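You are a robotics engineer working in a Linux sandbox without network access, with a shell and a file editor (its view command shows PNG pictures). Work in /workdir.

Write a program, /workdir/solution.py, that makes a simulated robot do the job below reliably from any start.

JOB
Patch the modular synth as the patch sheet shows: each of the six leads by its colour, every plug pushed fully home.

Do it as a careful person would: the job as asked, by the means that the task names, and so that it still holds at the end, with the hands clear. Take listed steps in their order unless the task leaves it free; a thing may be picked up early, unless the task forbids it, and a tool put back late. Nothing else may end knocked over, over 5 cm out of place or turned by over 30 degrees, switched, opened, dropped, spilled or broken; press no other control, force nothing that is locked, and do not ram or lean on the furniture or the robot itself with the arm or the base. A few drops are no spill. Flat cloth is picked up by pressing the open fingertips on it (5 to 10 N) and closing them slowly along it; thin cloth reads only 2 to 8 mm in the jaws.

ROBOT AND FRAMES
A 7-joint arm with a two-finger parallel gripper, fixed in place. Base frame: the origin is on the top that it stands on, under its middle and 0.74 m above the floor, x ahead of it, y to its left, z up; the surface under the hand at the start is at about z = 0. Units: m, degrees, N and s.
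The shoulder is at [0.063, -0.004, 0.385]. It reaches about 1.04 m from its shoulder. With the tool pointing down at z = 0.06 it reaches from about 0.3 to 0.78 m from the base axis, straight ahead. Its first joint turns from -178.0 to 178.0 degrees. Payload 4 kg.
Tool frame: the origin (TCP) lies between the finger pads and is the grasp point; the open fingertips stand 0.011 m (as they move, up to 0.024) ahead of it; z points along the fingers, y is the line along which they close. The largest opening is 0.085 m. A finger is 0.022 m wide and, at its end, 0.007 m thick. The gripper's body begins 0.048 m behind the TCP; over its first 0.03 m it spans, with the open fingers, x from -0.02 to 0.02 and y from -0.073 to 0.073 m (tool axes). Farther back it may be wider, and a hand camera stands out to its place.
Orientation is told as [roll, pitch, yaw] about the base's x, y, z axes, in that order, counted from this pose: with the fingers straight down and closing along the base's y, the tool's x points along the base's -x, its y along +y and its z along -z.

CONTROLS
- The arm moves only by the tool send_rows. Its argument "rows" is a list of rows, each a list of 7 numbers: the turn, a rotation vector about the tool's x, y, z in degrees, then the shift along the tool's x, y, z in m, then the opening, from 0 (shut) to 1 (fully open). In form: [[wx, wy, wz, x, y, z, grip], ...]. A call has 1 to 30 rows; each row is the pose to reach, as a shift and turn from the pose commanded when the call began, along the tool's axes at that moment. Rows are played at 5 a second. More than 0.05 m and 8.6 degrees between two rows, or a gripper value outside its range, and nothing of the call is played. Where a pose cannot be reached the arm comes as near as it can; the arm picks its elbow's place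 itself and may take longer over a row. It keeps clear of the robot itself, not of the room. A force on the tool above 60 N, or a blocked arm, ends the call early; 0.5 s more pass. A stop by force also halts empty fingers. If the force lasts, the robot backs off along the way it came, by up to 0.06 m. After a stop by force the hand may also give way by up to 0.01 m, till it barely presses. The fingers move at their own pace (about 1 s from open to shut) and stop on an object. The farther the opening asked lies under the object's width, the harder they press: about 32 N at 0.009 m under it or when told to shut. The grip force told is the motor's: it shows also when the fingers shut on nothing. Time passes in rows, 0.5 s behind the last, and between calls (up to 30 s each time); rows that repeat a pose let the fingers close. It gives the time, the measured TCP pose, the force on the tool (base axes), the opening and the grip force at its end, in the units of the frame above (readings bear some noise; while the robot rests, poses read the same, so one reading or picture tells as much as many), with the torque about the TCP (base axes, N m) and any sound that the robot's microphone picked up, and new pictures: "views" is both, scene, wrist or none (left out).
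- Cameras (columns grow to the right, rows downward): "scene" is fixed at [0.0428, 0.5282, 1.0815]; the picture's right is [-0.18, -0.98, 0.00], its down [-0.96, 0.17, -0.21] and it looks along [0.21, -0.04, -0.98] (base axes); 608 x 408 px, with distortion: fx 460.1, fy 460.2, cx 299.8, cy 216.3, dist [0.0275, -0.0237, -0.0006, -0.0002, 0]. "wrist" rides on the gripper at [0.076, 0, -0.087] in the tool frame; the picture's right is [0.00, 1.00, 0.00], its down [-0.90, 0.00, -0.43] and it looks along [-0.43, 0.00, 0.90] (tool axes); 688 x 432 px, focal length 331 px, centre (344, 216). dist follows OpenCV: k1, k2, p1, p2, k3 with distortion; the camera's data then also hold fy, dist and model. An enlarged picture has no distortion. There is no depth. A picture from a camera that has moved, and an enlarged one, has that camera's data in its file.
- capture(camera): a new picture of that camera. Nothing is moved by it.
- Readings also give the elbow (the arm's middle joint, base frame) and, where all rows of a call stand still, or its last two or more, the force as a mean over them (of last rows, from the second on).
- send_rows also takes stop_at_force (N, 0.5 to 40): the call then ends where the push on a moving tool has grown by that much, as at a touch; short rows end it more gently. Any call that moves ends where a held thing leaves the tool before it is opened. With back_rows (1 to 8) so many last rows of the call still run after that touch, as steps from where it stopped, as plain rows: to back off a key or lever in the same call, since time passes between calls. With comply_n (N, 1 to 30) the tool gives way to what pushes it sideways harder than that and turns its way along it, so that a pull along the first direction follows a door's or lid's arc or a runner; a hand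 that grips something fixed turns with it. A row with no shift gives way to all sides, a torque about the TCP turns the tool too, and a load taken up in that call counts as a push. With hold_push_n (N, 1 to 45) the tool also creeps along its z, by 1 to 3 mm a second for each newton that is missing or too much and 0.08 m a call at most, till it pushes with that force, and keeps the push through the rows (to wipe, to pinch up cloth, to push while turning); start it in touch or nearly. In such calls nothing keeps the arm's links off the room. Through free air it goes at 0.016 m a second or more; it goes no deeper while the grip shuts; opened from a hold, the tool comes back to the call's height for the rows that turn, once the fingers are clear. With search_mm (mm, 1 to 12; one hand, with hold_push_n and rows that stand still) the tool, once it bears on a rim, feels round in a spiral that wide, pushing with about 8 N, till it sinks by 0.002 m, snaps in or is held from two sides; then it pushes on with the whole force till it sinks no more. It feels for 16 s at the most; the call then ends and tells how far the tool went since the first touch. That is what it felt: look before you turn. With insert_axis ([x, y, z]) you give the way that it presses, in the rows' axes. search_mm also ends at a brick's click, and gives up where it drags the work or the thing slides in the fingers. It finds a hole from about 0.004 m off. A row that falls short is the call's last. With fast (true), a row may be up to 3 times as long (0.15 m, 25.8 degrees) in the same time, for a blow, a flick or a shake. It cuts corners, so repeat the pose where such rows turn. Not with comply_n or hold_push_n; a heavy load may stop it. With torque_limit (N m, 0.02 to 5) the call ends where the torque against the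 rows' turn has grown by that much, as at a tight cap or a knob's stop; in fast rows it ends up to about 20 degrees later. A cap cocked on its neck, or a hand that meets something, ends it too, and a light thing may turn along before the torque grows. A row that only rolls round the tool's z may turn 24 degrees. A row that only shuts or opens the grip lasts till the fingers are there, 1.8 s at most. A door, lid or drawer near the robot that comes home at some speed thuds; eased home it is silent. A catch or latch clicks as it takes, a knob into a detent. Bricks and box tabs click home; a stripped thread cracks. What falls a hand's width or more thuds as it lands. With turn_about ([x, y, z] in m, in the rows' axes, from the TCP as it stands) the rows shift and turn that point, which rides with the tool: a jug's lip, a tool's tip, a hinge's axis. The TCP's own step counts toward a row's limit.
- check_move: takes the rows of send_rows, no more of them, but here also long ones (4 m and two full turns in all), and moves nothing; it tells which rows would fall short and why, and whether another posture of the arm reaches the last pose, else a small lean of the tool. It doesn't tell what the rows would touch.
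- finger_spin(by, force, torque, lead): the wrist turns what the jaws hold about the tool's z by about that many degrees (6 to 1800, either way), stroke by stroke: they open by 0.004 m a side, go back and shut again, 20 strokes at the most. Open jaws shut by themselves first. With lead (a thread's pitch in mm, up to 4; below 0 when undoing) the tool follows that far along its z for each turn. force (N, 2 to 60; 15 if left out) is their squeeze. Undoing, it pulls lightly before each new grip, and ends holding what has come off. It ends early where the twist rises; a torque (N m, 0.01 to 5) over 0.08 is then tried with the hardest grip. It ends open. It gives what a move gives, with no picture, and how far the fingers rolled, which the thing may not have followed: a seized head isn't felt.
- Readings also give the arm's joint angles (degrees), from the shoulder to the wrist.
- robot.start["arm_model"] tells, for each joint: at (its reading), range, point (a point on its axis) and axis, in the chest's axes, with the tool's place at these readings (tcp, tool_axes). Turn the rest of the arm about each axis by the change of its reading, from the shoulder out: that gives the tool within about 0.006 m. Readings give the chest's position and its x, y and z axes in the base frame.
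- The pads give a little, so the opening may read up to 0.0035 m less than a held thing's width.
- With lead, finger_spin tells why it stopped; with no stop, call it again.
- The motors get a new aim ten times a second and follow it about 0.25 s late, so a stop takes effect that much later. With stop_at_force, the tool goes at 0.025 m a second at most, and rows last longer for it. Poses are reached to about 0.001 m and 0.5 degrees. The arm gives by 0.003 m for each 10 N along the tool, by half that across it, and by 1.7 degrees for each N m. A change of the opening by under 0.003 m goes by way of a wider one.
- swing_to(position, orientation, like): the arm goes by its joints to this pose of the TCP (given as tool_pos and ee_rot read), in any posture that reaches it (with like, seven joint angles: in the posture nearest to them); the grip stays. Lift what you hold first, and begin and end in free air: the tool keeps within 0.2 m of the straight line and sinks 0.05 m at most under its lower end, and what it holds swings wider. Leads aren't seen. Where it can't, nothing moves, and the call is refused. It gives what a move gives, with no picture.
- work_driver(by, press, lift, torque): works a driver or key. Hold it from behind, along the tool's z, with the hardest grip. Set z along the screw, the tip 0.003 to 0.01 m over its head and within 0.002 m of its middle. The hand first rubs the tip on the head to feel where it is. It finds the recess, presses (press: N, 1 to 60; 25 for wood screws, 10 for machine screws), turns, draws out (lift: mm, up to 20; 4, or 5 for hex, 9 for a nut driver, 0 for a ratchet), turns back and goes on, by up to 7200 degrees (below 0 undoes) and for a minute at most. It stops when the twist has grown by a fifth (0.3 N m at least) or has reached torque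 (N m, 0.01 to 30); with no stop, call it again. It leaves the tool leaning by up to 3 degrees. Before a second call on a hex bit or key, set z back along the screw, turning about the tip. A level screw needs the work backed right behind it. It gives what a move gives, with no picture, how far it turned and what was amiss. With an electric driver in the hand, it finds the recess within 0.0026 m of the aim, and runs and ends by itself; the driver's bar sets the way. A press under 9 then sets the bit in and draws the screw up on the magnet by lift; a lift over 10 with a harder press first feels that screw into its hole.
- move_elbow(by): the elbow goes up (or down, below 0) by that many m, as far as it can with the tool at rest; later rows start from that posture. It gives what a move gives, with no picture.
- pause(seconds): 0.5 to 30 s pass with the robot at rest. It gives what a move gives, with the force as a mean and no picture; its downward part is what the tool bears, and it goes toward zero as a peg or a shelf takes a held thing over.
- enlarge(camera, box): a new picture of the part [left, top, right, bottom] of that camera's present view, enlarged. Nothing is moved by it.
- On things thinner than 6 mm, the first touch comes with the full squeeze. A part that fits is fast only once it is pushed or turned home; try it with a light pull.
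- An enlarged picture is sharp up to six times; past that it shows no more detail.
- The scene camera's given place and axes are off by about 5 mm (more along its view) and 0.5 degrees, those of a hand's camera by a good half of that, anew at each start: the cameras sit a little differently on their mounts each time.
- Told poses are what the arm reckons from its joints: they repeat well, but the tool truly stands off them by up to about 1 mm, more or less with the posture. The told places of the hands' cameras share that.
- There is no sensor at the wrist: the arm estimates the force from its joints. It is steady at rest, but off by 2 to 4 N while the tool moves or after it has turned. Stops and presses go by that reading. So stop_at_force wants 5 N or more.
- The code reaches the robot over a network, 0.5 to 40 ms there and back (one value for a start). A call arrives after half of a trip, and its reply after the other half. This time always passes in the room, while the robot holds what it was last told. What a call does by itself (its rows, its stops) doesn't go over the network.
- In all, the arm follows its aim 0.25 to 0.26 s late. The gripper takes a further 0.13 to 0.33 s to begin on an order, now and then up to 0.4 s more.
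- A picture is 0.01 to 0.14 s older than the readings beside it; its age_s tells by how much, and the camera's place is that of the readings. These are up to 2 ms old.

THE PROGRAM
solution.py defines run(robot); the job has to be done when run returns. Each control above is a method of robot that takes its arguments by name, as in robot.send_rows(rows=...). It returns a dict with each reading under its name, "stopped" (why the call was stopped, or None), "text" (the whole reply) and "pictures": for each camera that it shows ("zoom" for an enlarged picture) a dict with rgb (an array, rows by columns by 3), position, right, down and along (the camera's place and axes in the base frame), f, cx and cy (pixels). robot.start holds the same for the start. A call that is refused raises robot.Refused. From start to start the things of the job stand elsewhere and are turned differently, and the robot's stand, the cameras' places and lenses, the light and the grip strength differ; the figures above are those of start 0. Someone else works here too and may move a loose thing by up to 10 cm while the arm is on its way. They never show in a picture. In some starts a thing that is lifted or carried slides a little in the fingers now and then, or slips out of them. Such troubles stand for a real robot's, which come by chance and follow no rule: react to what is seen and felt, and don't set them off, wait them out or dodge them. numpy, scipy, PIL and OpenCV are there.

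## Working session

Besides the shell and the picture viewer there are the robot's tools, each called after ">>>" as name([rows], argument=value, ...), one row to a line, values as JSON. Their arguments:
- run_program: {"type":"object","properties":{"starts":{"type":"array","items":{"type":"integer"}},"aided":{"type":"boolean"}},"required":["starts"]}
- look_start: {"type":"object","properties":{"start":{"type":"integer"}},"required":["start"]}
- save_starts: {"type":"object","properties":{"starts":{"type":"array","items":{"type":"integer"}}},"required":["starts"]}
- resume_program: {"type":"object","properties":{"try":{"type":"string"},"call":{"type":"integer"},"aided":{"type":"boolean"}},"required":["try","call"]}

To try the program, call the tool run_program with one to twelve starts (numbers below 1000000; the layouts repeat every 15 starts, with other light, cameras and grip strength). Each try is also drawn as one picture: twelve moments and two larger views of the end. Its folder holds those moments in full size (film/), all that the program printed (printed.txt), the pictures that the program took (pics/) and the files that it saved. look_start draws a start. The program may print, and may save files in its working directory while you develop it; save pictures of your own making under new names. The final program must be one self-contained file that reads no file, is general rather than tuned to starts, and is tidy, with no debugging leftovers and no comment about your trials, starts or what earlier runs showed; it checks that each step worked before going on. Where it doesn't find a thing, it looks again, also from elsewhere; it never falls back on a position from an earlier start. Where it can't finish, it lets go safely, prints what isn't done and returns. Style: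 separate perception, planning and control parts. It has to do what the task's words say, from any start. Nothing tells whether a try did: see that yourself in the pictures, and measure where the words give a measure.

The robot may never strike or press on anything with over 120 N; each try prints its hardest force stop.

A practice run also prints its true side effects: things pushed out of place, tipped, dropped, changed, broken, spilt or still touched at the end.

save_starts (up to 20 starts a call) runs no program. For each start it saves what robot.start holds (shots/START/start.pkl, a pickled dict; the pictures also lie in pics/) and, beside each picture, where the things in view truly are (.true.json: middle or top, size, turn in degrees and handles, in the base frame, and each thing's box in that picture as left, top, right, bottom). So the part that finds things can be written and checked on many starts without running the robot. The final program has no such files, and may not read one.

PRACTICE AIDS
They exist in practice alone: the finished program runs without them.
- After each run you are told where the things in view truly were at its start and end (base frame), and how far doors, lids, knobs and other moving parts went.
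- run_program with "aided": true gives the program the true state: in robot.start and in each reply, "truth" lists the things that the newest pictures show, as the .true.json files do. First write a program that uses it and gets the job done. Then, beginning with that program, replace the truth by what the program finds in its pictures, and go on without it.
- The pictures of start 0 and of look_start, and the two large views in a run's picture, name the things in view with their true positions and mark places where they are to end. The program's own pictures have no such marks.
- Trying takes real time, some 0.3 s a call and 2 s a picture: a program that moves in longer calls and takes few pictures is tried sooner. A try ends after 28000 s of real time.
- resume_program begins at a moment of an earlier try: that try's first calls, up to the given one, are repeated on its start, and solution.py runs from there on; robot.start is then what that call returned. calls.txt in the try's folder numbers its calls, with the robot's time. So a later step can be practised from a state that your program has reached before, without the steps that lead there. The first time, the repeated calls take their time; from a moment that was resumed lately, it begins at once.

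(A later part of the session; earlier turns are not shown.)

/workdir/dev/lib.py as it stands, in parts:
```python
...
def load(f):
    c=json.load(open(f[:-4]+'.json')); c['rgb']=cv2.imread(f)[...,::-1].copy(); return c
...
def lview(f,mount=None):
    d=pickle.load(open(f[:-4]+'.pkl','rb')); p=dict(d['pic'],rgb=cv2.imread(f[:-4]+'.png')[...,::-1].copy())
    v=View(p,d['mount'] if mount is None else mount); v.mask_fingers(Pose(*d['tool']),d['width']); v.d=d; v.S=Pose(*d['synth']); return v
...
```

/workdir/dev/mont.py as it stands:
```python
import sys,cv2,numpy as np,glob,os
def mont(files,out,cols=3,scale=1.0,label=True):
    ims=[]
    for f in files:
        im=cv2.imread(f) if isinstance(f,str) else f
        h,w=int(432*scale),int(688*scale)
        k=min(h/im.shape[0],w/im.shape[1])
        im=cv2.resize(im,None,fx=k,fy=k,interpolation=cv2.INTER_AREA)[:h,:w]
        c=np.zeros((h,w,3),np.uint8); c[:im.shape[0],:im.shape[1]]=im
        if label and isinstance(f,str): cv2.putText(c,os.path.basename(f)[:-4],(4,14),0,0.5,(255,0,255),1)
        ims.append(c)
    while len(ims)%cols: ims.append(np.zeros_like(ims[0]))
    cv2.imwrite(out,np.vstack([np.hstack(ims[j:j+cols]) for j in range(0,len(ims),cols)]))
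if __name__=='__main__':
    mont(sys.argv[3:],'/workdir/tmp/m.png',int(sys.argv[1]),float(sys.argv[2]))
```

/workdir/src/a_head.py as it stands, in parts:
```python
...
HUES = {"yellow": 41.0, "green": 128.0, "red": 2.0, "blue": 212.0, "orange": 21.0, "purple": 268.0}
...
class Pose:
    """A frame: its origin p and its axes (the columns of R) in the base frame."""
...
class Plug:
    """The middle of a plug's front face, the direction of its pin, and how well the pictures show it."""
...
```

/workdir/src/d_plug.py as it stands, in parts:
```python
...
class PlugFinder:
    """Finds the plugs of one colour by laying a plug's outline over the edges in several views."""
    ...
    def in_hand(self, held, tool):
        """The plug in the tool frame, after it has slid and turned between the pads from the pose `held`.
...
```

```bash
cd /workdir && cat src/d_plug.py src/c_colour.py
```

```text
def outline_part(part, along, radius, angle=0.0, forward=0.0):
    """Mirrored pairs of points on a plug's outline, given in mm and degrees.

    The angle goes round the axis from the side to the front; `forward` is the share of the outward direction
    that lies along the axis.
    """
    part, along, radius, angle, forward = np.broadcast_arrays(part, np.atleast_1d(along), radius, angle, forward)
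    return np.vstack([np.column_stack([part + (part == 0) * mirrored, along * MM, radius * MM,
                                       np.abs(180 * mirrored - angle) * DEG if mirrored else angle * DEG, forward])
                      for mirrored in (0, 1)])


# Parts: 0 and 1 the body's sides, 2 its face, 3 its shoulders, 4 the sleeve, 5 the sleeve's end, 6 the pin.
COLOURED_OUTLINE = np.vstack([
    outline_part(0, [-2.5, -7, -11.5, -16, -20.5], 5.5), outline_part(2, -0.1, 5.4, [45, 62], 1.0),
    outline_part(3, -23.3, 4.6, -15, -0.7), outline_part(4, [-28, -31], [3.15, 2.8])])
WHOLE_OUTLINE = np.vstack([
    COLOURED_OUTLINE, outline_part(2, -0.1, 5.4, 30, 1.0), outline_part(5, [-31.8, -33.4], [2.7, 1.8]),
    outline_part(5, -32.2, 2.65, [-32, 70], -1.0), outline_part(6, [6, 11], 1.7), outline_part(6, 13.3, 1.2, 0, 0.5),
    outline_part(6, 14, 0.5, 80, 1.0)])
HELD_OUTLINE = np.vstack([
    outline_part(2, -0.3, 5.2, [25, 38, 50, 62, 72], 1.0), outline_part(3, [-22.9, -23.6], [5.0, 4.3], -12, -0.7),
    outline_part(3, -24.3, 3.6, [45, 75], -1.0), outline_part(4, [-27, -29, -31], [3.25, 3.05, 2.8]),
    outline_part(5, -32.2, 2.65, [20, 45, 75], -1.0), outline_part(6, [4, 7.5, 11], 1.7),
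    outline_part(6, [12.9, 13.4, 13.75, 13.95], [1.55, 1.2, 0.75, 0.25], 0, [0.35, 0.65, 0.85, 1.0])])


def outline_points(table, faces, axes, eye):
    """Where the outline points of plugs lie as seen from `eye`, and the directions across and along the outline."""
    _, along, radius, angle, forward = table.T
    sight = unit(faces - eye)
    side = unit(np.cross(axes, sight))
    front = np.cross(side, axes) * -np.sign((sight * axes).sum(-1, keepdims=True))
    offsets = np.column_stack([along, radius * np.cos(angle), radius * np.sin(angle)]) @ np.stack([axes, side, front], 1)
    sideways = np.sqrt(1 - forward ** 2) * np.sign(np.cos(angle))
    flat = np.stack([side, np.cross(sight, side)], 1)
    return faces[:, None] + offsets, np.column_stack([sideways, forward]) @ flat, np.column_stack([-forward, sideways]) @ flat


def varied(plug, amounts, shifts=np.eye(3) * 3 * MM, turns=np.eye(3) * 12 * DEG):
    """Faces and axes of a plug that is shifted and turned about its middle; each row of amounts weighs the ways."""
    axes = turn(amounts[:, len(shifts):] @ turns) @ plug.axis
    return plug.middle + amounts[:, :len(shifts)] @ shifts + axes * BODY_LENGTH / 2, axes


class PlugFinder:
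    """Finds the plugs of one colour by laying a plug's outline over the edges in several views."""

    WEIGHTS = np.array([0.27, 0.27, 0.2, 0.1, 0.16])
    HELD_WEIGHTS = np.array([0.0, 0.0, 0.7, 0.0, 0.3])

    def __init__(self, views, colour):
        self.views = views
        self.maps = [np.dstack([colour_map(view, colour), view.visible]) for view in views]
        self.shades = [np.dstack([cv2.GaussianBlur(np.sqrt(view.rgb), (0, 0), 0.8), view.visible]) for view in views]
        self.random = np.random.default_rng(0)

    def colour_drop(self, faces, axes, reach, part_weights=WEIGHTS):
        """For each plug pose, the colour's drop across its outline: a geometric mean over parts and views."""
        parts = (COLOURED_OUTLINE[:, :1] == np.arange(len(part_weights))).astype(np.float32)
        total, count = 0.0, 0.0
        for view, strength in zip(self.views, self.maps):
            points, outward, _ = outline_points(COLOURED_OUTLINE, faces, axes, view.camera.p)
            inside, outside = (view.sample(strength, points + way * reach * outward) for way in (-1, 1))
            seen = inside[..., 1] * outside[..., 1]
            drop = (np.clip(inside[..., 0] - outside[..., 0], -0.1, 0.4) * seen) @ parts / (seen @ parts + 1e-3)
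            broadside = np.linalg.norm(np.cross(axes, unit(faces - view.camera.p)), axis=1, keepdims=True)
            weights = part_weights * (seen @ parts) / parts.sum(0)
            total = total + (weights * np.log(np.maximum(drop, 0) * np.minimum(broadside / 0.7, 1) + 0.02)).sum(1)
            count = count + weights.sum(1)
        needed = 0.8 * min(len(self.views), 2)
        return np.exp((total + np.maximum(needed - count, 0) * np.log(0.02)) / np.maximum(count, needed)) - 0.02

    def edge_share(self, faces, axes, reach, table=WHOLE_OUTLINE, outermost=False):
        """For each plug pose, the share of its outline along which the pictures have an edge.

        With `outermost`, an edge counts less where another one follows just outside it.
        """
        total, count = 0.0, 0.0
        for view, shades in zip(self.views, self.shades):
            points, *directions = outline_points(table, faces, axes, view.camera.p)
            step = max(reach, distance(faces[0], view.camera.p) / view.focal[0])
            a, b, c, d = (view.sample(shades, points + way * step * direction) for direction in directions for way in (-1, 1))
            across, along, seen = distance(a[..., :3], b[..., :3]), distance(c[..., :3], d[..., :3]), a[..., 3] * b[..., 3]
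            if outermost:
                along += 0.5 * distance(view.sample(shades, points + 3 * step * directions[0])[..., :3], b[..., :3])
            total = total + (np.maximum(across - along, 0) / (across + along + 0.04) * seen).mean(1)
            count = count + seen.mean(1)
        return total / np.maximum(count, 0.8 * min(len(self.views), 2))

    def likeness(self, faces, axes, reach):
        return self.edge_share(faces, axes, reach) * (np.maximum(self.colour_drop(faces, axes, 1.2 * MM), 0) / 0.4) ** 0.4

    def climb(self, rate, mean, spread, reaches):
        """Improves a vector of amounts by sampling; `rate` takes an array of such vectors and a reach."""
        spread = np.eye(len(mean)) * spread ** 2
        for reach in reaches:
            trials = self.random.multivariate_normal(mean, spread, 160)
            best = trials[np.argsort(-rate(trials, reach))[:20]]
            spread = 0.25 * spread + 0.75 * (best - mean).T @ (best - mean) / len(best)
            mean = best.mean(0)
        return mean

    def fit(self, guess, measure, spread, reaches):
        amounts = self.climb(lambda trials, reach: measure(*varied(guess, trials), reach), np.zeros(6), spread, reaches)
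        faces, axes = varied(guess, amounts[None])
        return Plug(faces[0], axes[0], float(measure(faces, axes, reaches[-1])[0]))

    def refine(self, guess):
        """The best fit to the colour near a guess."""
        return self.fit(guess, self.colour_drop, 0.8, np.linspace(2.2, 0.9, 9) * MM)

    def polish(self, plug):
        """Fits a refined plug to the very edges."""
        return self.fit(plug, self.likeness, 0.45, np.maximum(np.linspace(0.8, 0.0, 14), 0.25) * MM)

    def in_hand(self, held, tool):
        """The plug in the tool frame, after it has slid and turned between the pads from the pose `held`.

        One view hardly shows its distance, so poses whose axis still passes the same spot of the pads are preferred.
        """
        reach = (held.face - PAD_SPOT) @ held.axis
        pivot = held.point(-reach) * [1, 0, 1]
        sight = unit(pivot - tool.to_local(self.views[0].camera.p))
        units, spread = np.array([MM, MM, MM, DEG, DEG]), np.array([3, 1.5, 0.8, 8, 6])
        usual = np.array([reach, 0, 0, 0, np.arctan2(held.axis[0], held.axis[2])]) / units

        def plugs(trials):
            ahead, aside, deeper, yaw, pitch = (trials * units).T
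            axes = heading(pitch, yaw)[:, [1, 2, 0]]
            return pivot + ahead[:, None] * axes + np.outer(aside, JAW_AXIS) + np.outer(deeper, sight), axes

        def rate(trials, reach):
            faces, axes = plugs(trials)
            faces, axes = tool.to_base(faces), axes @ tool.R.T
            colour = np.maximum(self.colour_drop(faces, axes, 0.8 * MM, self.HELD_WEIGHTS), 0) + 0.01
            oddness = np.log1p(((trials - usual) / spread) ** 2).sum(1)
            return self.edge_share(faces, axes, reach, HELD_OUTLINE, True) * (colour / 0.4) ** 0.25 - 0.01 * oddness

        def sweep(middle, reach, keep=1, **ranges):
            """The best trials on a grid; each named amount varies by (span, step)."""
            lines = [np.arange(-span, span + step / 2, step)
                     for span, step in (ranges.get(name, (0, 1)) for name in ("ahead", "aside", "deeper", "yaw", "pitch"))]
            trials = middle + np.stack(np.meshgrid(*lines), -1).reshape(-1, len(lines))
            return trials[np.argsort(-rate(trials, reach))[:keep]]

        ends = []
        for trial in sweep(usual, 0.45 * MM, 3, ahead=(14, 0.7), aside=(2, 0.5), yaw=(18, 1.5)):
            trial = sweep(np.r_[trial[:-1], 45], 0.3 * MM, ahead=(9, 0.3), pitch=(45, 1))
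            trial = sweep(trial, 0.3 * MM, ahead=(0.6, 0.3), aside=(3, 0.2), yaw=(8, 0.5))
            trial = sweep(trial, 0.25 * MM, ahead=(4.5, 0.3), deeper=(6, 1.5), pitch=(20, 1))
            ends.append(self.climb(rate, trial[0], np.array([0.2, 0.2, 0.3, 0.5, 1]), [0.2 * MM] * 5))
        scores = rate(np.array(ends), 0.2 * MM)
        faces, axes = plugs(ends[np.argmax(scores)][None])
        return Plug(faces[0], axes[0], float(scores.max()))

    def lumps(self, centre, half, heights, is_free):
        """Free points where all views that see them show a lump of the colour as thick as a plug, the best first."""
        step, layers, grids = 2 * MM, [], []
        for z in heights:
            grids.append(plane_grid(Pose(np.r_[centre[:2], z], np.eye(3)), (-half, half), (-half, half), step))
            tops = np.array([view.sample(strength, grids[-1]) for view, strength in zip(self.views, self.maps)])
            thick = [cv2.morphologyEx(top[..., 0].copy(), cv2.MORPH_OPEN, np.ones((3, 3))) for top in tops]
            lumpy, seen = np.array([detail_of(top, 1.5, 4.0) for top in thick]), tops[..., 1] > 0.5
            layers.append(np.where(seen, lumpy, 1.0).min(0) * (seen.sum(0) >= min(len(self.views), 2)))
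        layers, grids = np.array(layers), np.array(grids)
        peaks = (layers > 0.02) & (layers == [cv2.dilate(layer, np.ones((5, 5))) for layer in layers])
        points = grids[peaks][np.argsort(-layers[peaks])]
        found = []
        for point in points[is_free(points)]:
            if len(found) < 30 and (not found or distance(found, point).min() > 7 * MM):
                found.append(point)
        return found

    def at_jack(self, mouth):
        """The upright plug that fits best in a jack, however far it stands out."""
        play = np.arange(-1.5, 1.6, 0.75) * MM
        faces = mouth + np.array(list(itertools.product(play, play, np.arange(-2 * MM, PIN_LENGTH, 0.5 * MM))))
        scores = self.likeness(faces, np.tile(-UP, (len(faces), 1)), 0.4 * MM)
        return Plug(faces[np.argmax(scores)], -UP, float(scores.max()))

    def search(self, centre, half, top, is_free, hints):
        """The plugs in a square round `centre`, the clearest first.

        `is_free` tells at which points a plug can be, and `hints` are poses that are worth a try.
        """
        guesses = []
        for point in self.lumps(centre, half, np.arange(6 * MM, top, 4 * MM), is_free):
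            for dips in ((-10, 15), (-30, 90)):
                axes = heading(self.random.uniform(0, 2 * np.pi, 400), -self.random.uniform(*dips, 400) * DEG)
                faces = point + self.random.uniform(4, 19, (400, 1)) * MM * axes + self.random.normal(0, 1.2 * MM, (400, 3))
                scores = self.colour_drop(faces, axes, 2.6 * MM)
                guesses.append(Plug(faces[np.argmax(scores)], axes[np.argmax(scores)], scores.max()))
        fits = [self.refine(guess) for guess in clearest(guesses)[:12] + hints]
        fits += [self.refine(Plug(fit.point(-BODY_LENGTH), -fit.axis)) for fit in clearest(fits)[:4]]
        fits = [self.polish(fit) for fit in clearest(fits)[:8]]
        plugs = []
        for fit in clearest(fits):
            if is_free(fit.point(np.array([-4, -12, -20]) * MM)).all() and all(
                    distance(fit.middle, plug.middle) > 15 * MM for plug in plugs):
                plugs.append(fit)
        return plugs


def clearest(plugs):
    return sorted(plugs, key=lambda plug: -plug.score)


def colour_map(view, colour):
    """How strongly each pixel shows a lead's colour, from 0 to 1."""
    rgb = cv2.GaussianBlur(view.rgb, (0, 0), 0.7)
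    hue, saturation, value = cv2.split(cv2.cvtColor(rgb, cv2.COLOR_RGB2HSV))
    burnt = np.clip((rgb[..., 0] - 0.95) / 0.04, 0, 1) * (hue < 70)  # a clipped red channel raises warm hues
    off = (hue * (1 - 0.17 * burnt) - HUES[colour] + 180) % 360 - 180
    others = (np.array([h for name, h in HUES.items() if name != colour]) - HUES[colour]) % 360
    leeway = np.where(off > 0, min(others.min(), 70), min(360 - others.max(), 70)) * 0.5
    return (saturation * value / (value + 0.06) * np.exp(-np.abs(off / leeway) ** 3)).astype(np.float32)


def colour_dots(view, colour):
    """The pixels at the middles of the compact patches of a colour."""
    strength = colour_map(view, colour) * view.visible
    strength = cv2.morphologyEx(strength, cv2.MORPH_OPEN, cv2.getStructuringElement(cv2.MORPH_ELLIPSE, (5, 5)))
    strength = cv2.morphologyEx(strength, cv2.MORPH_TOPHAT, np.ones((25, 25)))
    patches = (strength > 0.15) & (strength > 0.6 * cv2.dilate(strength, np.ones((15, 15))))
    _, _, stats, middles = cv2.connectedComponentsWithStats(patches.astype(np.uint8))
    width, height, area = stats[1:, 2:].T
    return middles[1:][(area > 20) & (area < 600) & (area > 0.35 * np.maximum(width, height) ** 2)]


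def crossings(first, first_pixels, second, second_pixels, within):
    """The points where lines of sight of two views pass within a distance of each other."""
    a, b = first.ray(first_pixels)[:, None], second.ray(second_pixels)[None]
    base = second.camera.p - first.camera.p
    cosine = (a * b).sum(-1)
    on_a = first.camera.p + a * ((a @ base - cosine * (b @ base)) / (1 - cosine ** 2))[..., None]
    on_b = second.camera.p + b * ((cosine * (a @ base) - b @ base) / (1 - cosine ** 2))[..., None]
    ahead = ((on_a - first.camera.p) * a).sum(-1) > 0.1
    return ((on_a + on_b) / 2)[ahead & (distance(on_a, on_b) < within)]


def dot_rows(dots):
    """Level rows that hold one dot of each colour; `dots` lists the points of each colour."""
    rows = {}
    for one, other in itertools.combinations(dots, 2):
        for a, b in itertools.product(one, other):
            if not 0.1 < distance(a, b) < 0.5 or abs(a[2] - b[2]) > 0.06 * distance(a, b):
                continue
            gaps = [segment_gap(points, a, b) for points in dots]
            if max(gap.min() for gap in gaps) < 6 * MM:
                picks = tuple(int(np.argmin(gap)) for gap in gaps)
                rows[picks] = np.array([points[k] for points, k in zip(dots, picks)])
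    return list(rows.values())


@dataclass
class Sheet:
    """The patch sheet: its frame (like the synth's), its jack pitch, and each colour's two jacks."""
    frame: Pose
    pitch: float
    patch: dict


def read_sheet(first, second):
    """Reads the patch sheet from two views, by the coloured dots on its two rows of jacks; else None."""
    dots = [crossings(first, colour_dots(first, c), second, colour_dots(second, c), 9 * MM) for c in HUES]
    dots = [points[(points[:, 2] > 0.03) & (points[:, 2] < 0.35)] for points in dots]
    if min(map(len, dots)) < 2:
        return None
    for lower, upper in itertools.permutations(dot_rows(dots), 2):
        if 0.02 < upper[:, 2].mean() - lower[:, 2].mean() < 0.09:
            sheet = sheet_from_rows(lower, upper, (first, second))
            if sheet:
                return sheet
    return None


def sheet_from_rows(lower, upper, views):
    """Lays the jack grid over two rows of dots; the outputs' dark band tells where its columns begin."""
    along = np.linalg.svd(np.vstack([lower - lower.mean(0), upper - upper.mean(0)]))[2][0]
    rise = upper.mean(0) - lower.mean(0)
    rise -= along * (rise @ along)
    along = along * np.sign(np.cross(along, rise) @ (views[0].camera.p - lower[0]))
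    axes = np.column_stack([along, unit(rise), np.cross(along, unit(rise))])
    places = (np.vstack([lower, upper]) - lower.mean(0)) @ along
    for span in range(len(HUES) - 1, COLUMNS):
        pitch = np.ptp(places) / span
        steps = (places - places.min()) / pitch
        if np.abs(steps - steps.round()).max() < 0.2:
            break
    else:
        return None
    best = (0.0, None, None)
    for first_column in range(COLUMNS - span):
        frame = Pose(lower.mean(0) + along * (places.min() - first_column * pitch), axes)
        probes = frame.to_base([[[column * pitch, v * pitch, 0] for column in range(COLUMNS)] for v in (-0.35, -0.85)])
        shades = [view.sample(view.rgb, probes).mean(-1) for view in views]
        contrast = np.max([1 - band / (paper + 0.01) for band, paper in shades], axis=0).min()
        best = max(best, (contrast, frame, first_column), key=lambda option: option[0])
    contrast, frame, first_column = best
    columns = (steps.round().astype(int) + (first_column or 0)).reshape(2, -1).tolist()
    if contrast < 0.15 or min(len(set(row)) for row in columns) < len(HUES):
        return None
    return Sheet(frame, pitch, {c: ((OUTPUTS, out), (INPUTS, into)) for c, out, into in zip(HUES, *columns)})
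```

```bash
cd /workdir && python dev/brief.py 017_start3 017_start12 017_start5 017_start14 | grep -E '===|yellow' | cut -c1-260; cat src/m_plan.py
```

```text
=== 017_start3
#398 T1.6/30/0 yellow (-76 239 -41) az67 dip1 s0.48  T1.2/30/0 h31,0,.38 h31,0,.46 P h30,0,.40 P
#433 T4.1/34/-30 yellow (-174 -3 -39) az153 dip2 s0.47  T2.8/30/-20 h27,-1,.31 nolean nolean
=== 017_start12
#389 T4.7/43/10 yellow (-151 -32 -40) az156 dip2 s0.56  T3.7/38/10 h38,3,.33 nolean nolean
#412 T4.0/43/10 yellow (-151 -33 -41) az162 dip1 s0.56  T4.0/43/0 h43,0,.32 nolean nolean
#435 T4.1/43/0 yellow (-152 -33 -41) az162 dip1 s0.57  T3.9/43/0 h43,1,.32 nolean nolean
#458 T4.1/43/0 yellow (-152 -33 -41) az161 dip1 s0.57  T3.9/43/0 h43,1,.32 nolean nolean
#481 T4.5/43/10 yellow (-151 -32 -41) az162 dip8 s0.54  T2.7/34/10 h41,-3,.29 h41,-2,.38 P h41,-2,.34 P h40,-2,.38 P
=== 017_start5
#317 T4.6/43/20 SETBACK: the yellow plug is not where it was
=== 017_start14
# ----------------------------------------------------------------------------------------------------
# Planning
# ----------------------------------------------------------------------------------------------------

class Kinematics:
    """The arm's geometry.  All methods work on batches: one posture or pose to a row."""

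    WRIST_ROOM = 0.29

    def __init__(self, start):
        model = start["arm_model"]
        chest = Pose(np.array(start["chest position"]), np.array(start["chest axes"]).T)
        self.reference = np.radians(model["at"])
        self.limits = np.radians(model["range"]).T
        self.points = chest.to_base(model["point"])
        self.axes = unit(model["axis"]) @ chest.R.T
        self.tool = Pose(chest.to_base(model["tcp"]), chest.R @ np.array(model["tool_axes"]).T)
        tcp, axes, joints, _ = (part[0] for part in self.forward(np.zeros((1, 7))))
        self.shoulder, self.stretched_axes = np.r_[joints[0, :2], joints[1, 2]], axes
        self.upper_arm, self.forearm, self.hand = np.diff([joints[1, 2], joints[3, 2], joints[5, 2], tcp[2]])

    def forward(self, q):
        """The tool's places and axes, and the joints' places and axes."""
        R, t = np.tile(np.eye(3), (len(q), 1, 1)), np.zeros((len(q), 3))
        points, axes = [], []
        for point, axis, angle in zip(self.points, self.axes, (q - self.reference).T):
            points.append(R @ point + t)
            axes.append(R @ axis)
            skew = np.cross(np.eye(3), axis)
            angle = angle[:, None, None]
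            R = R @ (np.eye(3) + np.sin(angle) * skew + (1 - np.cos(angle)) * (skew @ skew))
            t = points[-1] - R @ point
        return R @ self.tool.p + t, R @ self.tool.R, np.stack(points, 1), np.stack(axes, 1)

    def pose_at(self, q):
        p, R, _, _ = self.forward(q[None])
        return Pose(p[0], R[0])

    def follow(self, q, p, R, rounds=2):
        """The postures after least joint motion to nearby poses, as the arm itself picks them."""
        for _ in range(rounds):
            tcp, tool_axes, points, axes = self.forward(q)
            miss = np.concatenate([p - tcp, rotvec_of(R @ tool_axes.transpose(0, 2, 1))], -1)
            columns = np.concatenate([np.cross(axes, tcp[:, None] - points), axes], -1)
            square = columns.transpose(0, 2, 1) @ columns + 1e-5 * np.eye(6)
            q = q + (columns @ np.linalg.solve(square, miss[..., None]))[..., 0]
        return q

    def postures(self, p, R, swivels):
        """Postures for the poses, for each swivel of the elbow and both bends of the wrist.

        Returns those within the joints' ranges, and for each the index of its pose.
        """
        index, swivel, bend = (a.ravel() for a in np.meshgrid(np.arange(len(p)), swivels, (1, -1)))
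        span = (p - self.hand * R[:, :, 2] - self.shoulder)[index]
        length = np.linalg.norm(span, axis=1)
        fold = (length ** 2 - self.upper_arm ** 2 - self.forearm ** 2) / (2 * self.upper_arm * self.forearm)
        elbow = np.arccos(np.clip(fold, -1, 1))
        across = unit(np.cross(UP, span))
        hinge = across * np.cos(swivel)[:, None] + np.cross(unit(span), across) * np.sin(swivel)[:, None]
        lift = np.arctan2(self.forearm * np.sin(elbow), self.upper_arm + self.forearm * np.cos(elbow))
        upper = unit(span) * np.cos(lift)[:, None] + np.cross(unit(span), hinge) * np.sin(lift)[:, None]
        upper_axes = np.stack([np.cross(hinge, upper), hinge, upper], -1)
        fore_axes = upper_axes @ turn(np.outer(elbow, [0, 1, 0]))
        shoulder = self._ball_angles(upper_axes, np.where((upper[:, :2] * span[:, :2]).sum(1) < 0, -1, 1))
        wrist = self._ball_angles(fore_axes.transpose(0, 2, 1) @ R[index] @ self.stretched_axes.T, bend)
        q = np.column_stack([shoulder * [1, 1, -1], elbow, wrist * [-1, 1, -1]])
        keep = (self.leeway(q) > 0) & (np.abs(fold) < 0.97)
        if not keep.any():
            return q[keep], index[keep]
        return self.follow(q[keep], p[index[keep]], R[index[keep]]), index[keep]

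    @staticmethod
    def _ball_angles(R, sign):
        """Turns about z, y and z that make up R, the middle one with the given sign."""
        return np.column_stack([np.arctan2(sign * R[:, 1, 2], sign * R[:, 0, 2]),
                                sign * np.arccos(np.clip(R[:, 2, 2], -1, 1)),
                                np.arctan2(sign * R[:, 2, 1], -sign * R[:, 2, 0])])

    def uncramped(self, pose, pivot):
        """The pose, turned about a point as little as it takes to keep the wrist away from the shoulder."""
        to_wrist, to_shoulder = pose.p - self.hand * pose.R[:, 2] - pivot, self.shoulder - pivot
        a, b = np.linalg.norm([to_wrist, to_shoulder], axis=1)
        wanted, now = np.arccos(np.clip([(a ** 2 + b ** 2 - self.WRIST_ROOM ** 2) / 2, to_wrist @ to_shoulder] / (a * b), -1, 1))
        return pose.turned(max(wanted - now, 0) * unit(np.cross(to_shoulder, to_wrist)), pivot)

    def leeway(self, q):
        """How far the joints keep from the ends of their ranges and from a stretched elbow."""
        ends = np.minimum(q - self.limits[0], self.limits[1] - q).min(-1) - 2 * DEG
        return np.minimum(ends, q[..., 3] - 15 * DEG)


def hand_balls(opening):
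    """Balls (x, y, z, radius in the tool frame) that enclose the hand, with more margin farther back."""
    pad = opening / 2 / MM
    balls = []
    for a, b in itertools.product((-1, 1), repeat=2):
        balls += [(a * 8, b * (pad + 3.5), 20.5, 3.5)]
        balls += [(a * 4, b * (pad + 7), z, 7.5) for z in (11, 1, -9)]
        balls += [(a * 7, b * (pad + 8), z, 10) for z in (-21, -33)]
        balls += [(a * 11, b * (pad + 8), z, 11) for z in (-48, -63, -78)]
        balls += [(a * 6, b * (pad + 27), -28, 11), (a * 6, b * (pad + 39), -48, 11), (a * 6, b * 59, -70, 13)]
        balls += [(-52, b * 11, -108 + a * 13, 12)]
    balls += [(0, y, -85, 27) for y in (-20, 20)]
    balls += [(83, 0, -108, 24), (55, 0, -125, 15)]
    balls += [(60, y, -164, 29) for y in (-25, 25)]
    balls += [(0, 0, z, 46) for z in (-130, -165, -200, -235, -270)]
    return np.array(balls) * MM


class Room:
    """What the arm must keep clear of: a floor, boxes (frame, low, high) and rods (end, end, radius)."""

    UNSURVEYED_HEIGHT, CLUTTER_HEIGHT, LOOP_HEIGHT, CRUISE_HEIGHT = 0.33, 22 * MM, 0.11, 0.21
    STAND = (Pose(np.zeros(3), np.eye(3)), (-0.11, -0.16, -1.0), (0.138, 0.24, 0.103))
    MAST = (np.array([-0.05, 0.17, 0.1]), np.array([-0.05, 0.17, 1.2]), 0.04)

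    def __init__(self, kinematics):
        self.kinematics = kinematics
        self.floor = self.UNSURVEYED_HEIGHT
        self.boxes = {"stand": self.STAND}
        self.rods = [self.MAST]

    def gap(self, points):
        """The distance from each point to the nearest thing."""
        gap = points[..., 2] - self.floor
        for frame, low, high in self.boxes.values():
            local = frame.to_local(points)
            out = np.maximum(np.subtract(low, local), local - high)
            gap = np.minimum(gap, np.linalg.norm(np.maximum(out, 0), axis=-1) + np.minimum(out.max(-1), 0))
        for a, b, radius in self.rods:
            gap = np.minimum(gap, segment_gap(points, a, b) - radius)
        return gap

    def hand_gap(self, p, R, opening):
        balls = hand_balls(opening)
        return (self.gap(p[:, None] + balls[:, :3] @ R.transpose(0, 2, 1)) - balls[:, 3]).min(1)

    def arm_gap(self, q):
        """The gap that the links keep from the room, and the hand from the robot's own column and upper arm."""
        p, R, joints, _ = self.kinematics.forward(q)
        shoulder, elbow, wrist = joints[:, 1:2], joints[:, 3:4], joints[:, 5:6]
        share = np.linspace(0, 1, 6)[:, None]
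        links = np.concatenate([elbow + share * (wrist - elbow), elbow + 0.75 * share * (shoulder - elbow)], 1)
        balls = hand_balls(0.0)[::2]
        hand = p[:, None] + balls[:, :3] @ R.transpose(0, 2, 1)
        own = np.minimum(segment_gap(hand, shoulder * [1, 1, 0], shoulder), segment_gap(hand, shoulder, elbow))
        return np.minimum(self.gap(links).min(1) - 0.06, (own - balls[:, 3]).min(1) - 0.07)

    def allows(self, q, opening, margin=0.0):
        p, R, _, _ = self.kinematics.forward(q)
        return (self.kinematics.leeway(q) > 0) & (self.arm_gap(q) > 0) & (self.hand_gap(p, R, opening) > margin)

    def add_synth(self, synth):
        (left, right), (front, back) = PANEL_U, PANEL_V
        self.boxes["panel"] = (synth, (left, front - 2 * MM, -1.0), (right, back + 2 * MM, 0.0))
        for name, u in (("left cheek", left - CHEEK_WIDTH), ("right cheek", right)):
            self.boxes[name] = (synth, (u, front - 4 * MM, -1.0), (u + CHEEK_WIDTH, back + 4 * MM, CHEEK_HEIGHT))
        low, high = (left - TRAY_RIM, front - TRAY_RIM), (right + TRAY_RIM, back + TRAY_RIM)
        self.boxes["tray"] = (synth, (*low, -1.0), (*high, TRAY_HEIGHT - PANEL_HEIGHT))
        reach = KNOB_RADIUS + 1 * MM
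        self.boxes["knobs"] = (synth, (left, KNOB_V - reach, 0.0), (right, KNOB_V + reach, KNOB_HEIGHT + 1 * MM))
        self.boxes["far end"] = (synth, (right + 45 * MM, -0.3, -1.0), (1.0, 0.5, 25 * MM))

    def add_sheet(self, sheet):
        low, high = np.array([(-1.0, -2.7, -4.0), (COLUMNS, 5.4, 0.0)]) * sheet.pitch
        self.boxes["sheet"] = (sheet.frame, low - 12 * MM, high + 12 * MM)

    def set_plugs(self, plugs):
        self.rods = [self.MAST] + [(plug.face, plug.tail, BODY_RADIUS) for plug in plugs]

    def with_floor(self, floor):
        room = copy.copy(self)
        room.floor = floor
        return room

    def with_loops(self):
        """The room with the space over the panel shut off, where the leads stand in loops."""
        room = copy.copy(self)
        if "panel" in self.boxes:
            synth, low, high = self.boxes["panel"]
            room.boxes = dict(self.boxes, loops=(synth, np.subtract(low, 40 * MM), np.add(high, (40 * MM, 0, self.LOOP_HEIGHT))))
        return room


SWIVELS = np.array([-50, -35, -20, -10, 0, 10, 20, 35, 50]) * DEG


def posture_cost(kinematics, q, current):
    """Prefers short swings, a raised elbow and joints well inside their ranges."""
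    cramp = np.maximum(0, 1 - kinematics.leeway(q) / (15 * DEG))
    return np.abs(q - current).max(1) + 0.2 * distance(q, current) + 0.4 * q[:, 2] ** 2 + cramp ** 2


def plan_view(room, current, camera, target, wanted, opening, apart_from, lengthwise):
    """A posture in which the hand camera sees `target` from about `wanted` (a vector from the target).

    `camera` is the camera's frame on the tool.  The line of sight differs well from those in `apart_from`,
    and the picture's long side runs about along `lengthwise` if that is given.
    """
    lines = [unit(wanted)] + [heading(a * DEG, e * DEG) for e in (80, 68, 55, 42) for a in range(0, 360, 30)]
    lines = np.array([line for line in lines if line @ unit(wanted) > np.cos(40 * DEG)
                      and all(line @ unit(other) < np.cos(22 * DEG) for other in apart_from)]).reshape(-1, 3)
    which, roll, scale = (a.ravel() for a in np.meshgrid(np.arange(len(lines)), np.arange(0, 360, 20) * DEG, (1, 1.25)))
    sight = -lines[which]
    right = unit(np.cross(sight, heading(roll)))
    aim = camera.R @ unit([0, -0.25, 1])
    on_tool = np.column_stack([camera.R[:, 0], np.cross(aim, camera.R[:, 0]), aim])
    R = np.stack([right, np.cross(sight, right), sight], -1) @ on_tool.T
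    p = target - sight * (scale * np.linalg.norm(wanted))[:, None] - R @ camera.p
    q, index = room.kinematics.postures(p, R, SWIVELS[2:-2:2])
    off_line = np.arccos(np.clip(-sight[index] @ unit(wanted), -1, 1))
    cost = posture_cost(room.kinematics, q, current) + 3 * off_line + 3 * scale[index]
    if lengthwise is not None:
        cost += 12 * (1 - np.abs(right[index] @ lengthwise))
    return first_allowed(room, q[np.argsort(cost)], opening, 25 * MM)


def first_allowed(room, postures, opening, margin):
    for k in range(0, len(postures), 100):
        batch = postures[k:k + 100]
        allowed = room.allows(batch, opening, margin)
        if allowed.any():
            return batch[np.argmax(allowed)]
    return None


def plan_swing(room, start, goal, opening):
    """Postures to pass, the goal last, such that straight moves of the joints between them are free; else None."""
    kinematics = room.kinematics
    ends = kinematics.forward(np.array([start, goal]))
    hand_margin = min(25 * MM, room.hand_gap(ends[0], ends[1], opening).min() - 5 * MM)
    arm_margin = min(0.0, room.arm_gap(start[None])[0] - 1 * MM)

    def postures(a, b):
        return np.linspace(a, b, 3 + int(np.abs(b - a).max() / (3 * DEG)))

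    def free(a, b):
        p, R, _, _ = kinematics.forward(postures(a, b))
        return room.hand_gap(p, R, opening).min() > hand_margin and room.arm_gap(postures(a, b)).min() > arm_margin

    def nearly_straight(a, b):
        p = kinematics.forward(postures(a, b))[0]
        if segment_gap(p, p[0], p[-1]).max() < 0.17 and p[:, 2].min() > min(p[0, 2], p[-1, 2]) - 0.04:
            return [b]
        return nearly_straight(a, (a + b) / 2) + nearly_straight((a + b) / 2, b)

    detours = [[]]
    for rise, unfold, shares in itertools.product((10, 20, 35, 50), (0.0, 0.7), ((0.5,), (0.2, 0.8), (0.0, 0.5, 1.0))):
        lift = rise * DEG * np.array([0, -1, 0, -unfold, 0, 0, 0])
        detours.append([start + share * (goal - start) + lift for share in shares])
    scatter = np.random.default_rng(0).normal(size=(300, 7)) * np.linspace(15, 60, 300)[:, None] * DEG
    for detour in detours + [[(start + goal) / 2 + offset] for offset in scatter]:
        route = [start, *detour, goal]
        if (kinematics.leeway(np.array(route[1:])) > 0).all() and all(map(free, route, route[1:])):
            return [q for a, b in zip(route, route[1:]) for q in nearly_straight(a, b)]
    return None
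```

```bash
cd /workdir && awk '/SAVED 046/,/#70 /' runs/018_start112/log.txt | grep -vE 'pause|swing' | sed -E 's/ q=\[[^]]*\]//' | cut -c1-170 | tail -32; grep -h 'look_at_grip.*->' runs/01[678]*/log.txt | sed -E 's/.* s(0\.[0-9]+).*/\1/' | sort | uniq -c | head -12 | tr '\n' ' '
```

```text
      #52 enlarge
        true orange c(13.9 14.5 4.0) az170|350 dip0 
        true orange c(224.3 40.2 7.0) az73|253 dip90 
    plugs_in orange -> [Plug[c(12.2 13.6 6.5) az165 dip-8 s0.33]] 0.8s
     plan_transfer -> Transfer[c3.0 slant34 skew20 lean135 [-25  40 -60 135   0  23  70]] 1.1s
     plan_transfer -> Transfer[c0.9 slant90 skew0 lean195 [ 58  17   0 133  -6  22  21]] 1.2s
      #56 send_rows4 t=100.7 p=(65.2 -2.1 104.4) F=[-0.7, -3.2, -1.9] w=0.0268
      #58 enlarge
        true orange c(13.9 14.5 4.0) az170|350 dip0 
        true orange c(224.3 40.2 7.0) az73|253 dip90 
      #59 send_rows4 t=103.1 p=(52.2 66.8 94.9) F=[-1.4, -2.6, -2.7] w=0.0268
      #61 enlarge
        true orange c(13.9 14.5 4.0) az170|350 dip0 
        true orange c(224.3 40.2 7.0) az73|253 dip90 
       plugs_in orange -> [Plug[c(14.0 13.6 4.1) az170 dip1 s0.46]] 0.7s
      look_at_plug orange -> Plug[c(14.0 13.6 4.1) az170 dip1 s0.46] 0.7s
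      plan_transfer -> Transfer[c1.7 slant30 skew20 lean135 [-19  51 -49 129   7  14  72]] 0.1s
      #62 send_rows6 t=106.6 p=(35.7 14.8 40.2) F=[0.2, -3.0, -2.6] w=0.0268
      #63 send_rows10 t=109.3 p=(35.5 14.9 19.1) F=[-0.4, -1.3, 2.4] w=0.0268 stopped in row 10: the force on the tool changed by as much as was asked; the commanded pose
   depth (0.1 0.2 -1.4)
      #64 send_rows1 t=110.7 p=(35.6 14.8 19.4) F=[-1.0, -1.3, 2.5] w=0.0112
      #65 send_rows4 t=112.0 p=(35.9 15.0 40.6) F=[-0.9, -1.3, -0.3] w=0.0112
      #67 enlarge
        true orange c(12.0 11.4 24.0) az7|187 dip0 tool c(-1.8 0.4 29.1) pitch30.8 yaw2.8
        true orange c(224.3 40.2 7.0) az73|253 dip90 
      look_at_grip SETBACK the jaws do not hold the orange plug well
     pick SETBACK the jaws do not hold the orange plug well
    move_plug SETBACK the jaws do not hold the orange plug well
   advance SETBACK the jaws do not hold the orange plug well
      #68 send_rows6 t=116.0 p=(35.7 15.0 20.7) F=[-0.3, -0.5, 0.7] w=0.0108
      #69 send_rows1 t=117.1 p=(35.7 14.9 20.7) F=[-0.1, -0.8, 0.6] w=0.0168
      #70 send_rows9 t=119.4 p=(61.4 19.2 153.3) F=[-0.7, 1.7, -1.2] w=0.0168
      1 0.21       3 0.22       3 0.23       3 0.24       5 0.25       9 0.26      10 0.27      17 0.28      20 0.29      29 0.30      26 0.31      40 0.32 
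```

```bash
cd /workdir && cat dev/t_hand.py | head -50; python dev/mont.py 1 1 runs/018_start112/v067.png
```

```text
from lib import *
from multiprocessing import Pool
cv2.setNumThreads(1)
PITCH={'015_start1/v167':40,'015_start1/v170':40,'015_start1/v174':45,'015_start1/v179':45,'015_start1/v183':80,'015_start1/v189':80,'012_start0/v110':55,'012_start0/v112':55,'011_start0/v105':38,'011_start0/v107':38,'014_start0/v103':68,'014_start0/v105':68}
def one(f):
    v=lview(f); v.visible[:]=1; c=v.d['colour']; tool=Pose(*v.d['tool']); name=f[8:-4]
    g=(Plug(*v.d['held']) if v.d.get('held') and os.environ.get('PRIOR') else grip_for(30*DEG)).carried_by(tool)
    t0=time.time(); q=PlugFinder([v],c).in_hand(g.seen_from(tool),tool).carried_by(tool); dt0=time.time()-t0
    def py(p):
        l=p.seen_from(tool); return np.array([np.arctan2(l.axis[0],l.axis[2]),np.arcsin(l.axis[1])])/DEG
    T=[]
    for t in v.d['truth'] or []:
        if t['name']==c+' patch plug' and distance(t['centre'],g.middle)<.015:
            for k in (0,180):
                for sg in (1,-1):
                    a=sg*heading((t['yaw']+90+k)*DEG,-(90-t.get('tilt',0))*DEG); T.append(Plug(np.array(t['centre'])+.009*a,a))
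    e=np.full(4,np.nan)
    if T:
        t=min(T,key=lambda p:distance(p.axis,q.axis)); d=(q.point(.013)-t.point(.013))@tool.R
        e=np.r_[py(q)-py(t),d@[.866,0,-.5]/MM,d[1]/MM]
    elif name in PITCH: e=np.array([py(q)[0]-PITCH[name],0,np.nan,np.nan])
    im=bgr(v); P=v.project(outline_points(HELD_OUTLINE,q.face[None],q.axis[None],v.camera.p)[0][0])
    c0=v.project(q.point(-.009)).astype(int); K=1.5; im=cv2.resize(cv2.getRectSubPix(im,(100,340),tuple(map(float,c0))),None,fx=K,fy=K,interpolation=cv2.INTER_CUBIC)
    for x in P: cv2.circle(im,tuple(((x-c0+[50,170])*K-.5).round().astype(int).tolist()),1,(0,255,0) if c!='green' else (255,0,255),-1)
    cv2.putText(im,name.replace('_start','s'),(2,505),0,0.5,(255,255,255),1)
    return f"{name} {c} {py(q).round(1)} s{q.score:.2f} {dt0:.1f}s err {e.round(1)}",im,e,q.score
if __name__=='__main__':
    fs=[]
    for r in sys.argv[1:]:
        if ':' in r: fs+=[f"../runs/{r.split(':')[0]}/v{int(k):03d}.pkl" for k in r.split(':')[1].split(',')]
        else: fs+=[f for f in sorted(glob.glob(f'../runs/{r}/v*.pkl')) if 'look_at_grip' in pickle.load(open(f,'rb'))['stack']]
    R=Pool(2).map(one,fs); E=np.array([r[2] for r in R])
    print(len(R),'rms',np.sqrt(np.nanmean(E**2,0)),'median',np.nanmedian(np.abs(E),0),'mean',np.nanmean(E,0),'scores',np.percentile([r[3] for r in R],[0,10,50,100]))
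    if not os.environ.get('ALL'): R.sort(key=lambda r:-np.nan_to_num(np.linalg.norm(r[2][:2]*[1,1.5])))
    for r in R[:int(os.environ.get('N',8))]: print(r[0])
    ims=[r[1] for r in R][:int(os.environ.get('N',12))]; n=min(12,len(ims)); ims+=[ims[0]*0]*(-len(ims)%n)
    cv2.imwrite('../tmp/m.png',np.vstack([np.hstack(ims[k:k+n]) for k in range(0,len(ims),n)]))
```

View /workdir/tmp/m.png

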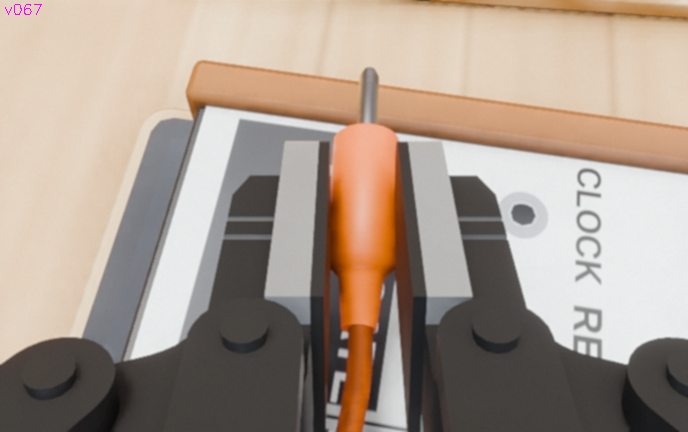

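```bash
cd /workdir/dev && PRIOR=1 ALL=1 python t_hand.py 018_start112:67 && cat > t_hand2.py <<'E'
from lib import *
from multiprocessing import Pool
import random
cv2.setNumThreads(1)
def one(f):
    v=lview(f); v.visible[:]=1; c=v.d['colour']; tool=Pose(*v.d['tool']); g=Plug(*v.d['held'])
    o=random.choice([k for k in HUES if k!=c])
    return c,o,round(PlugFinder([v],o).in_hand(g,tool).score,2)
fs=[f for f in sorted(glob.glob('../runs/018_start11[27]/v*.pkl')) if 'look_at_grip' in pickle.load(open(f,'rb'))['stack']][::3]
print(Pool(2).map(one,fs))
E
python t_hand2.py; PRIOR=1 N=5 python t_hand.py 018_start117 018_start112
```

```text
1 rms [3.2724 0.116  1.5896 1.0743] median [3.2724 0.116  1.5896 1.0743] mean [-3.2724  0.116  -1.5896 -1.0743] scores [0.2072 0.2072 0.2072 0.2072]
018_start112/v067 orange [27.5  2.9] s0.21 1.4s err [-3.3  0.1 -1.6 -1.1]
[('orange', 'blue', 0.13), ('orange', 'green', 0.13), ('purple', 'green', 0.14), ('purple', 'green', 0.12), ('blue', 'purple', 0.11), ('red', 'yellow', 0.14), ('red', 'yellow', 0.12), ('green', 'blue', 0.13), ('yellow', 'purple', 0.14), ('yellow', 'red', 0.13), ('orange', 'green', 0.1), ('purple', 'red', 0.13), ('purple', 'yellow', 0.15), ('blue', 'yellow', 0.12), ('blue', 'yellow', 0.09), ('red', 'yellow', 0.11), ('green', 'orange', 0.13), ('green', 'red', 0.14), ('yellow', 'green', 0.13)]
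56 rms [1.4628 2.0662 1.4366 1.2978] median [0.7205 0.3384 0.9241 0.8864] mean [ 0.0909  0.3373  0.695  -0.2092] scores [0.2072 0.2436 0.3103 0.4052]
018_start112/v339 green [30.6  1.2] s0.33 1.5s err [0.6 9.1 0.9 3.3]
018_start117/v352 green [31.9 -1. ] s0.32 1.7s err [2.4 5.9 0.9 3.1]
018_start117/v218 blue [74.7 -0.4] s0.27 1.6s err [-4.5  5.  -3.   2.4]
018_start117/v297 red [34.2  0.8] s0.37 1.6s err [ 0.7 -5.4  2.4 -1.3]
018_start112/v213 blue [72.9  0.1] s0.30 1.6s err [-6.2  2.2 -3.4 -0.4]
```

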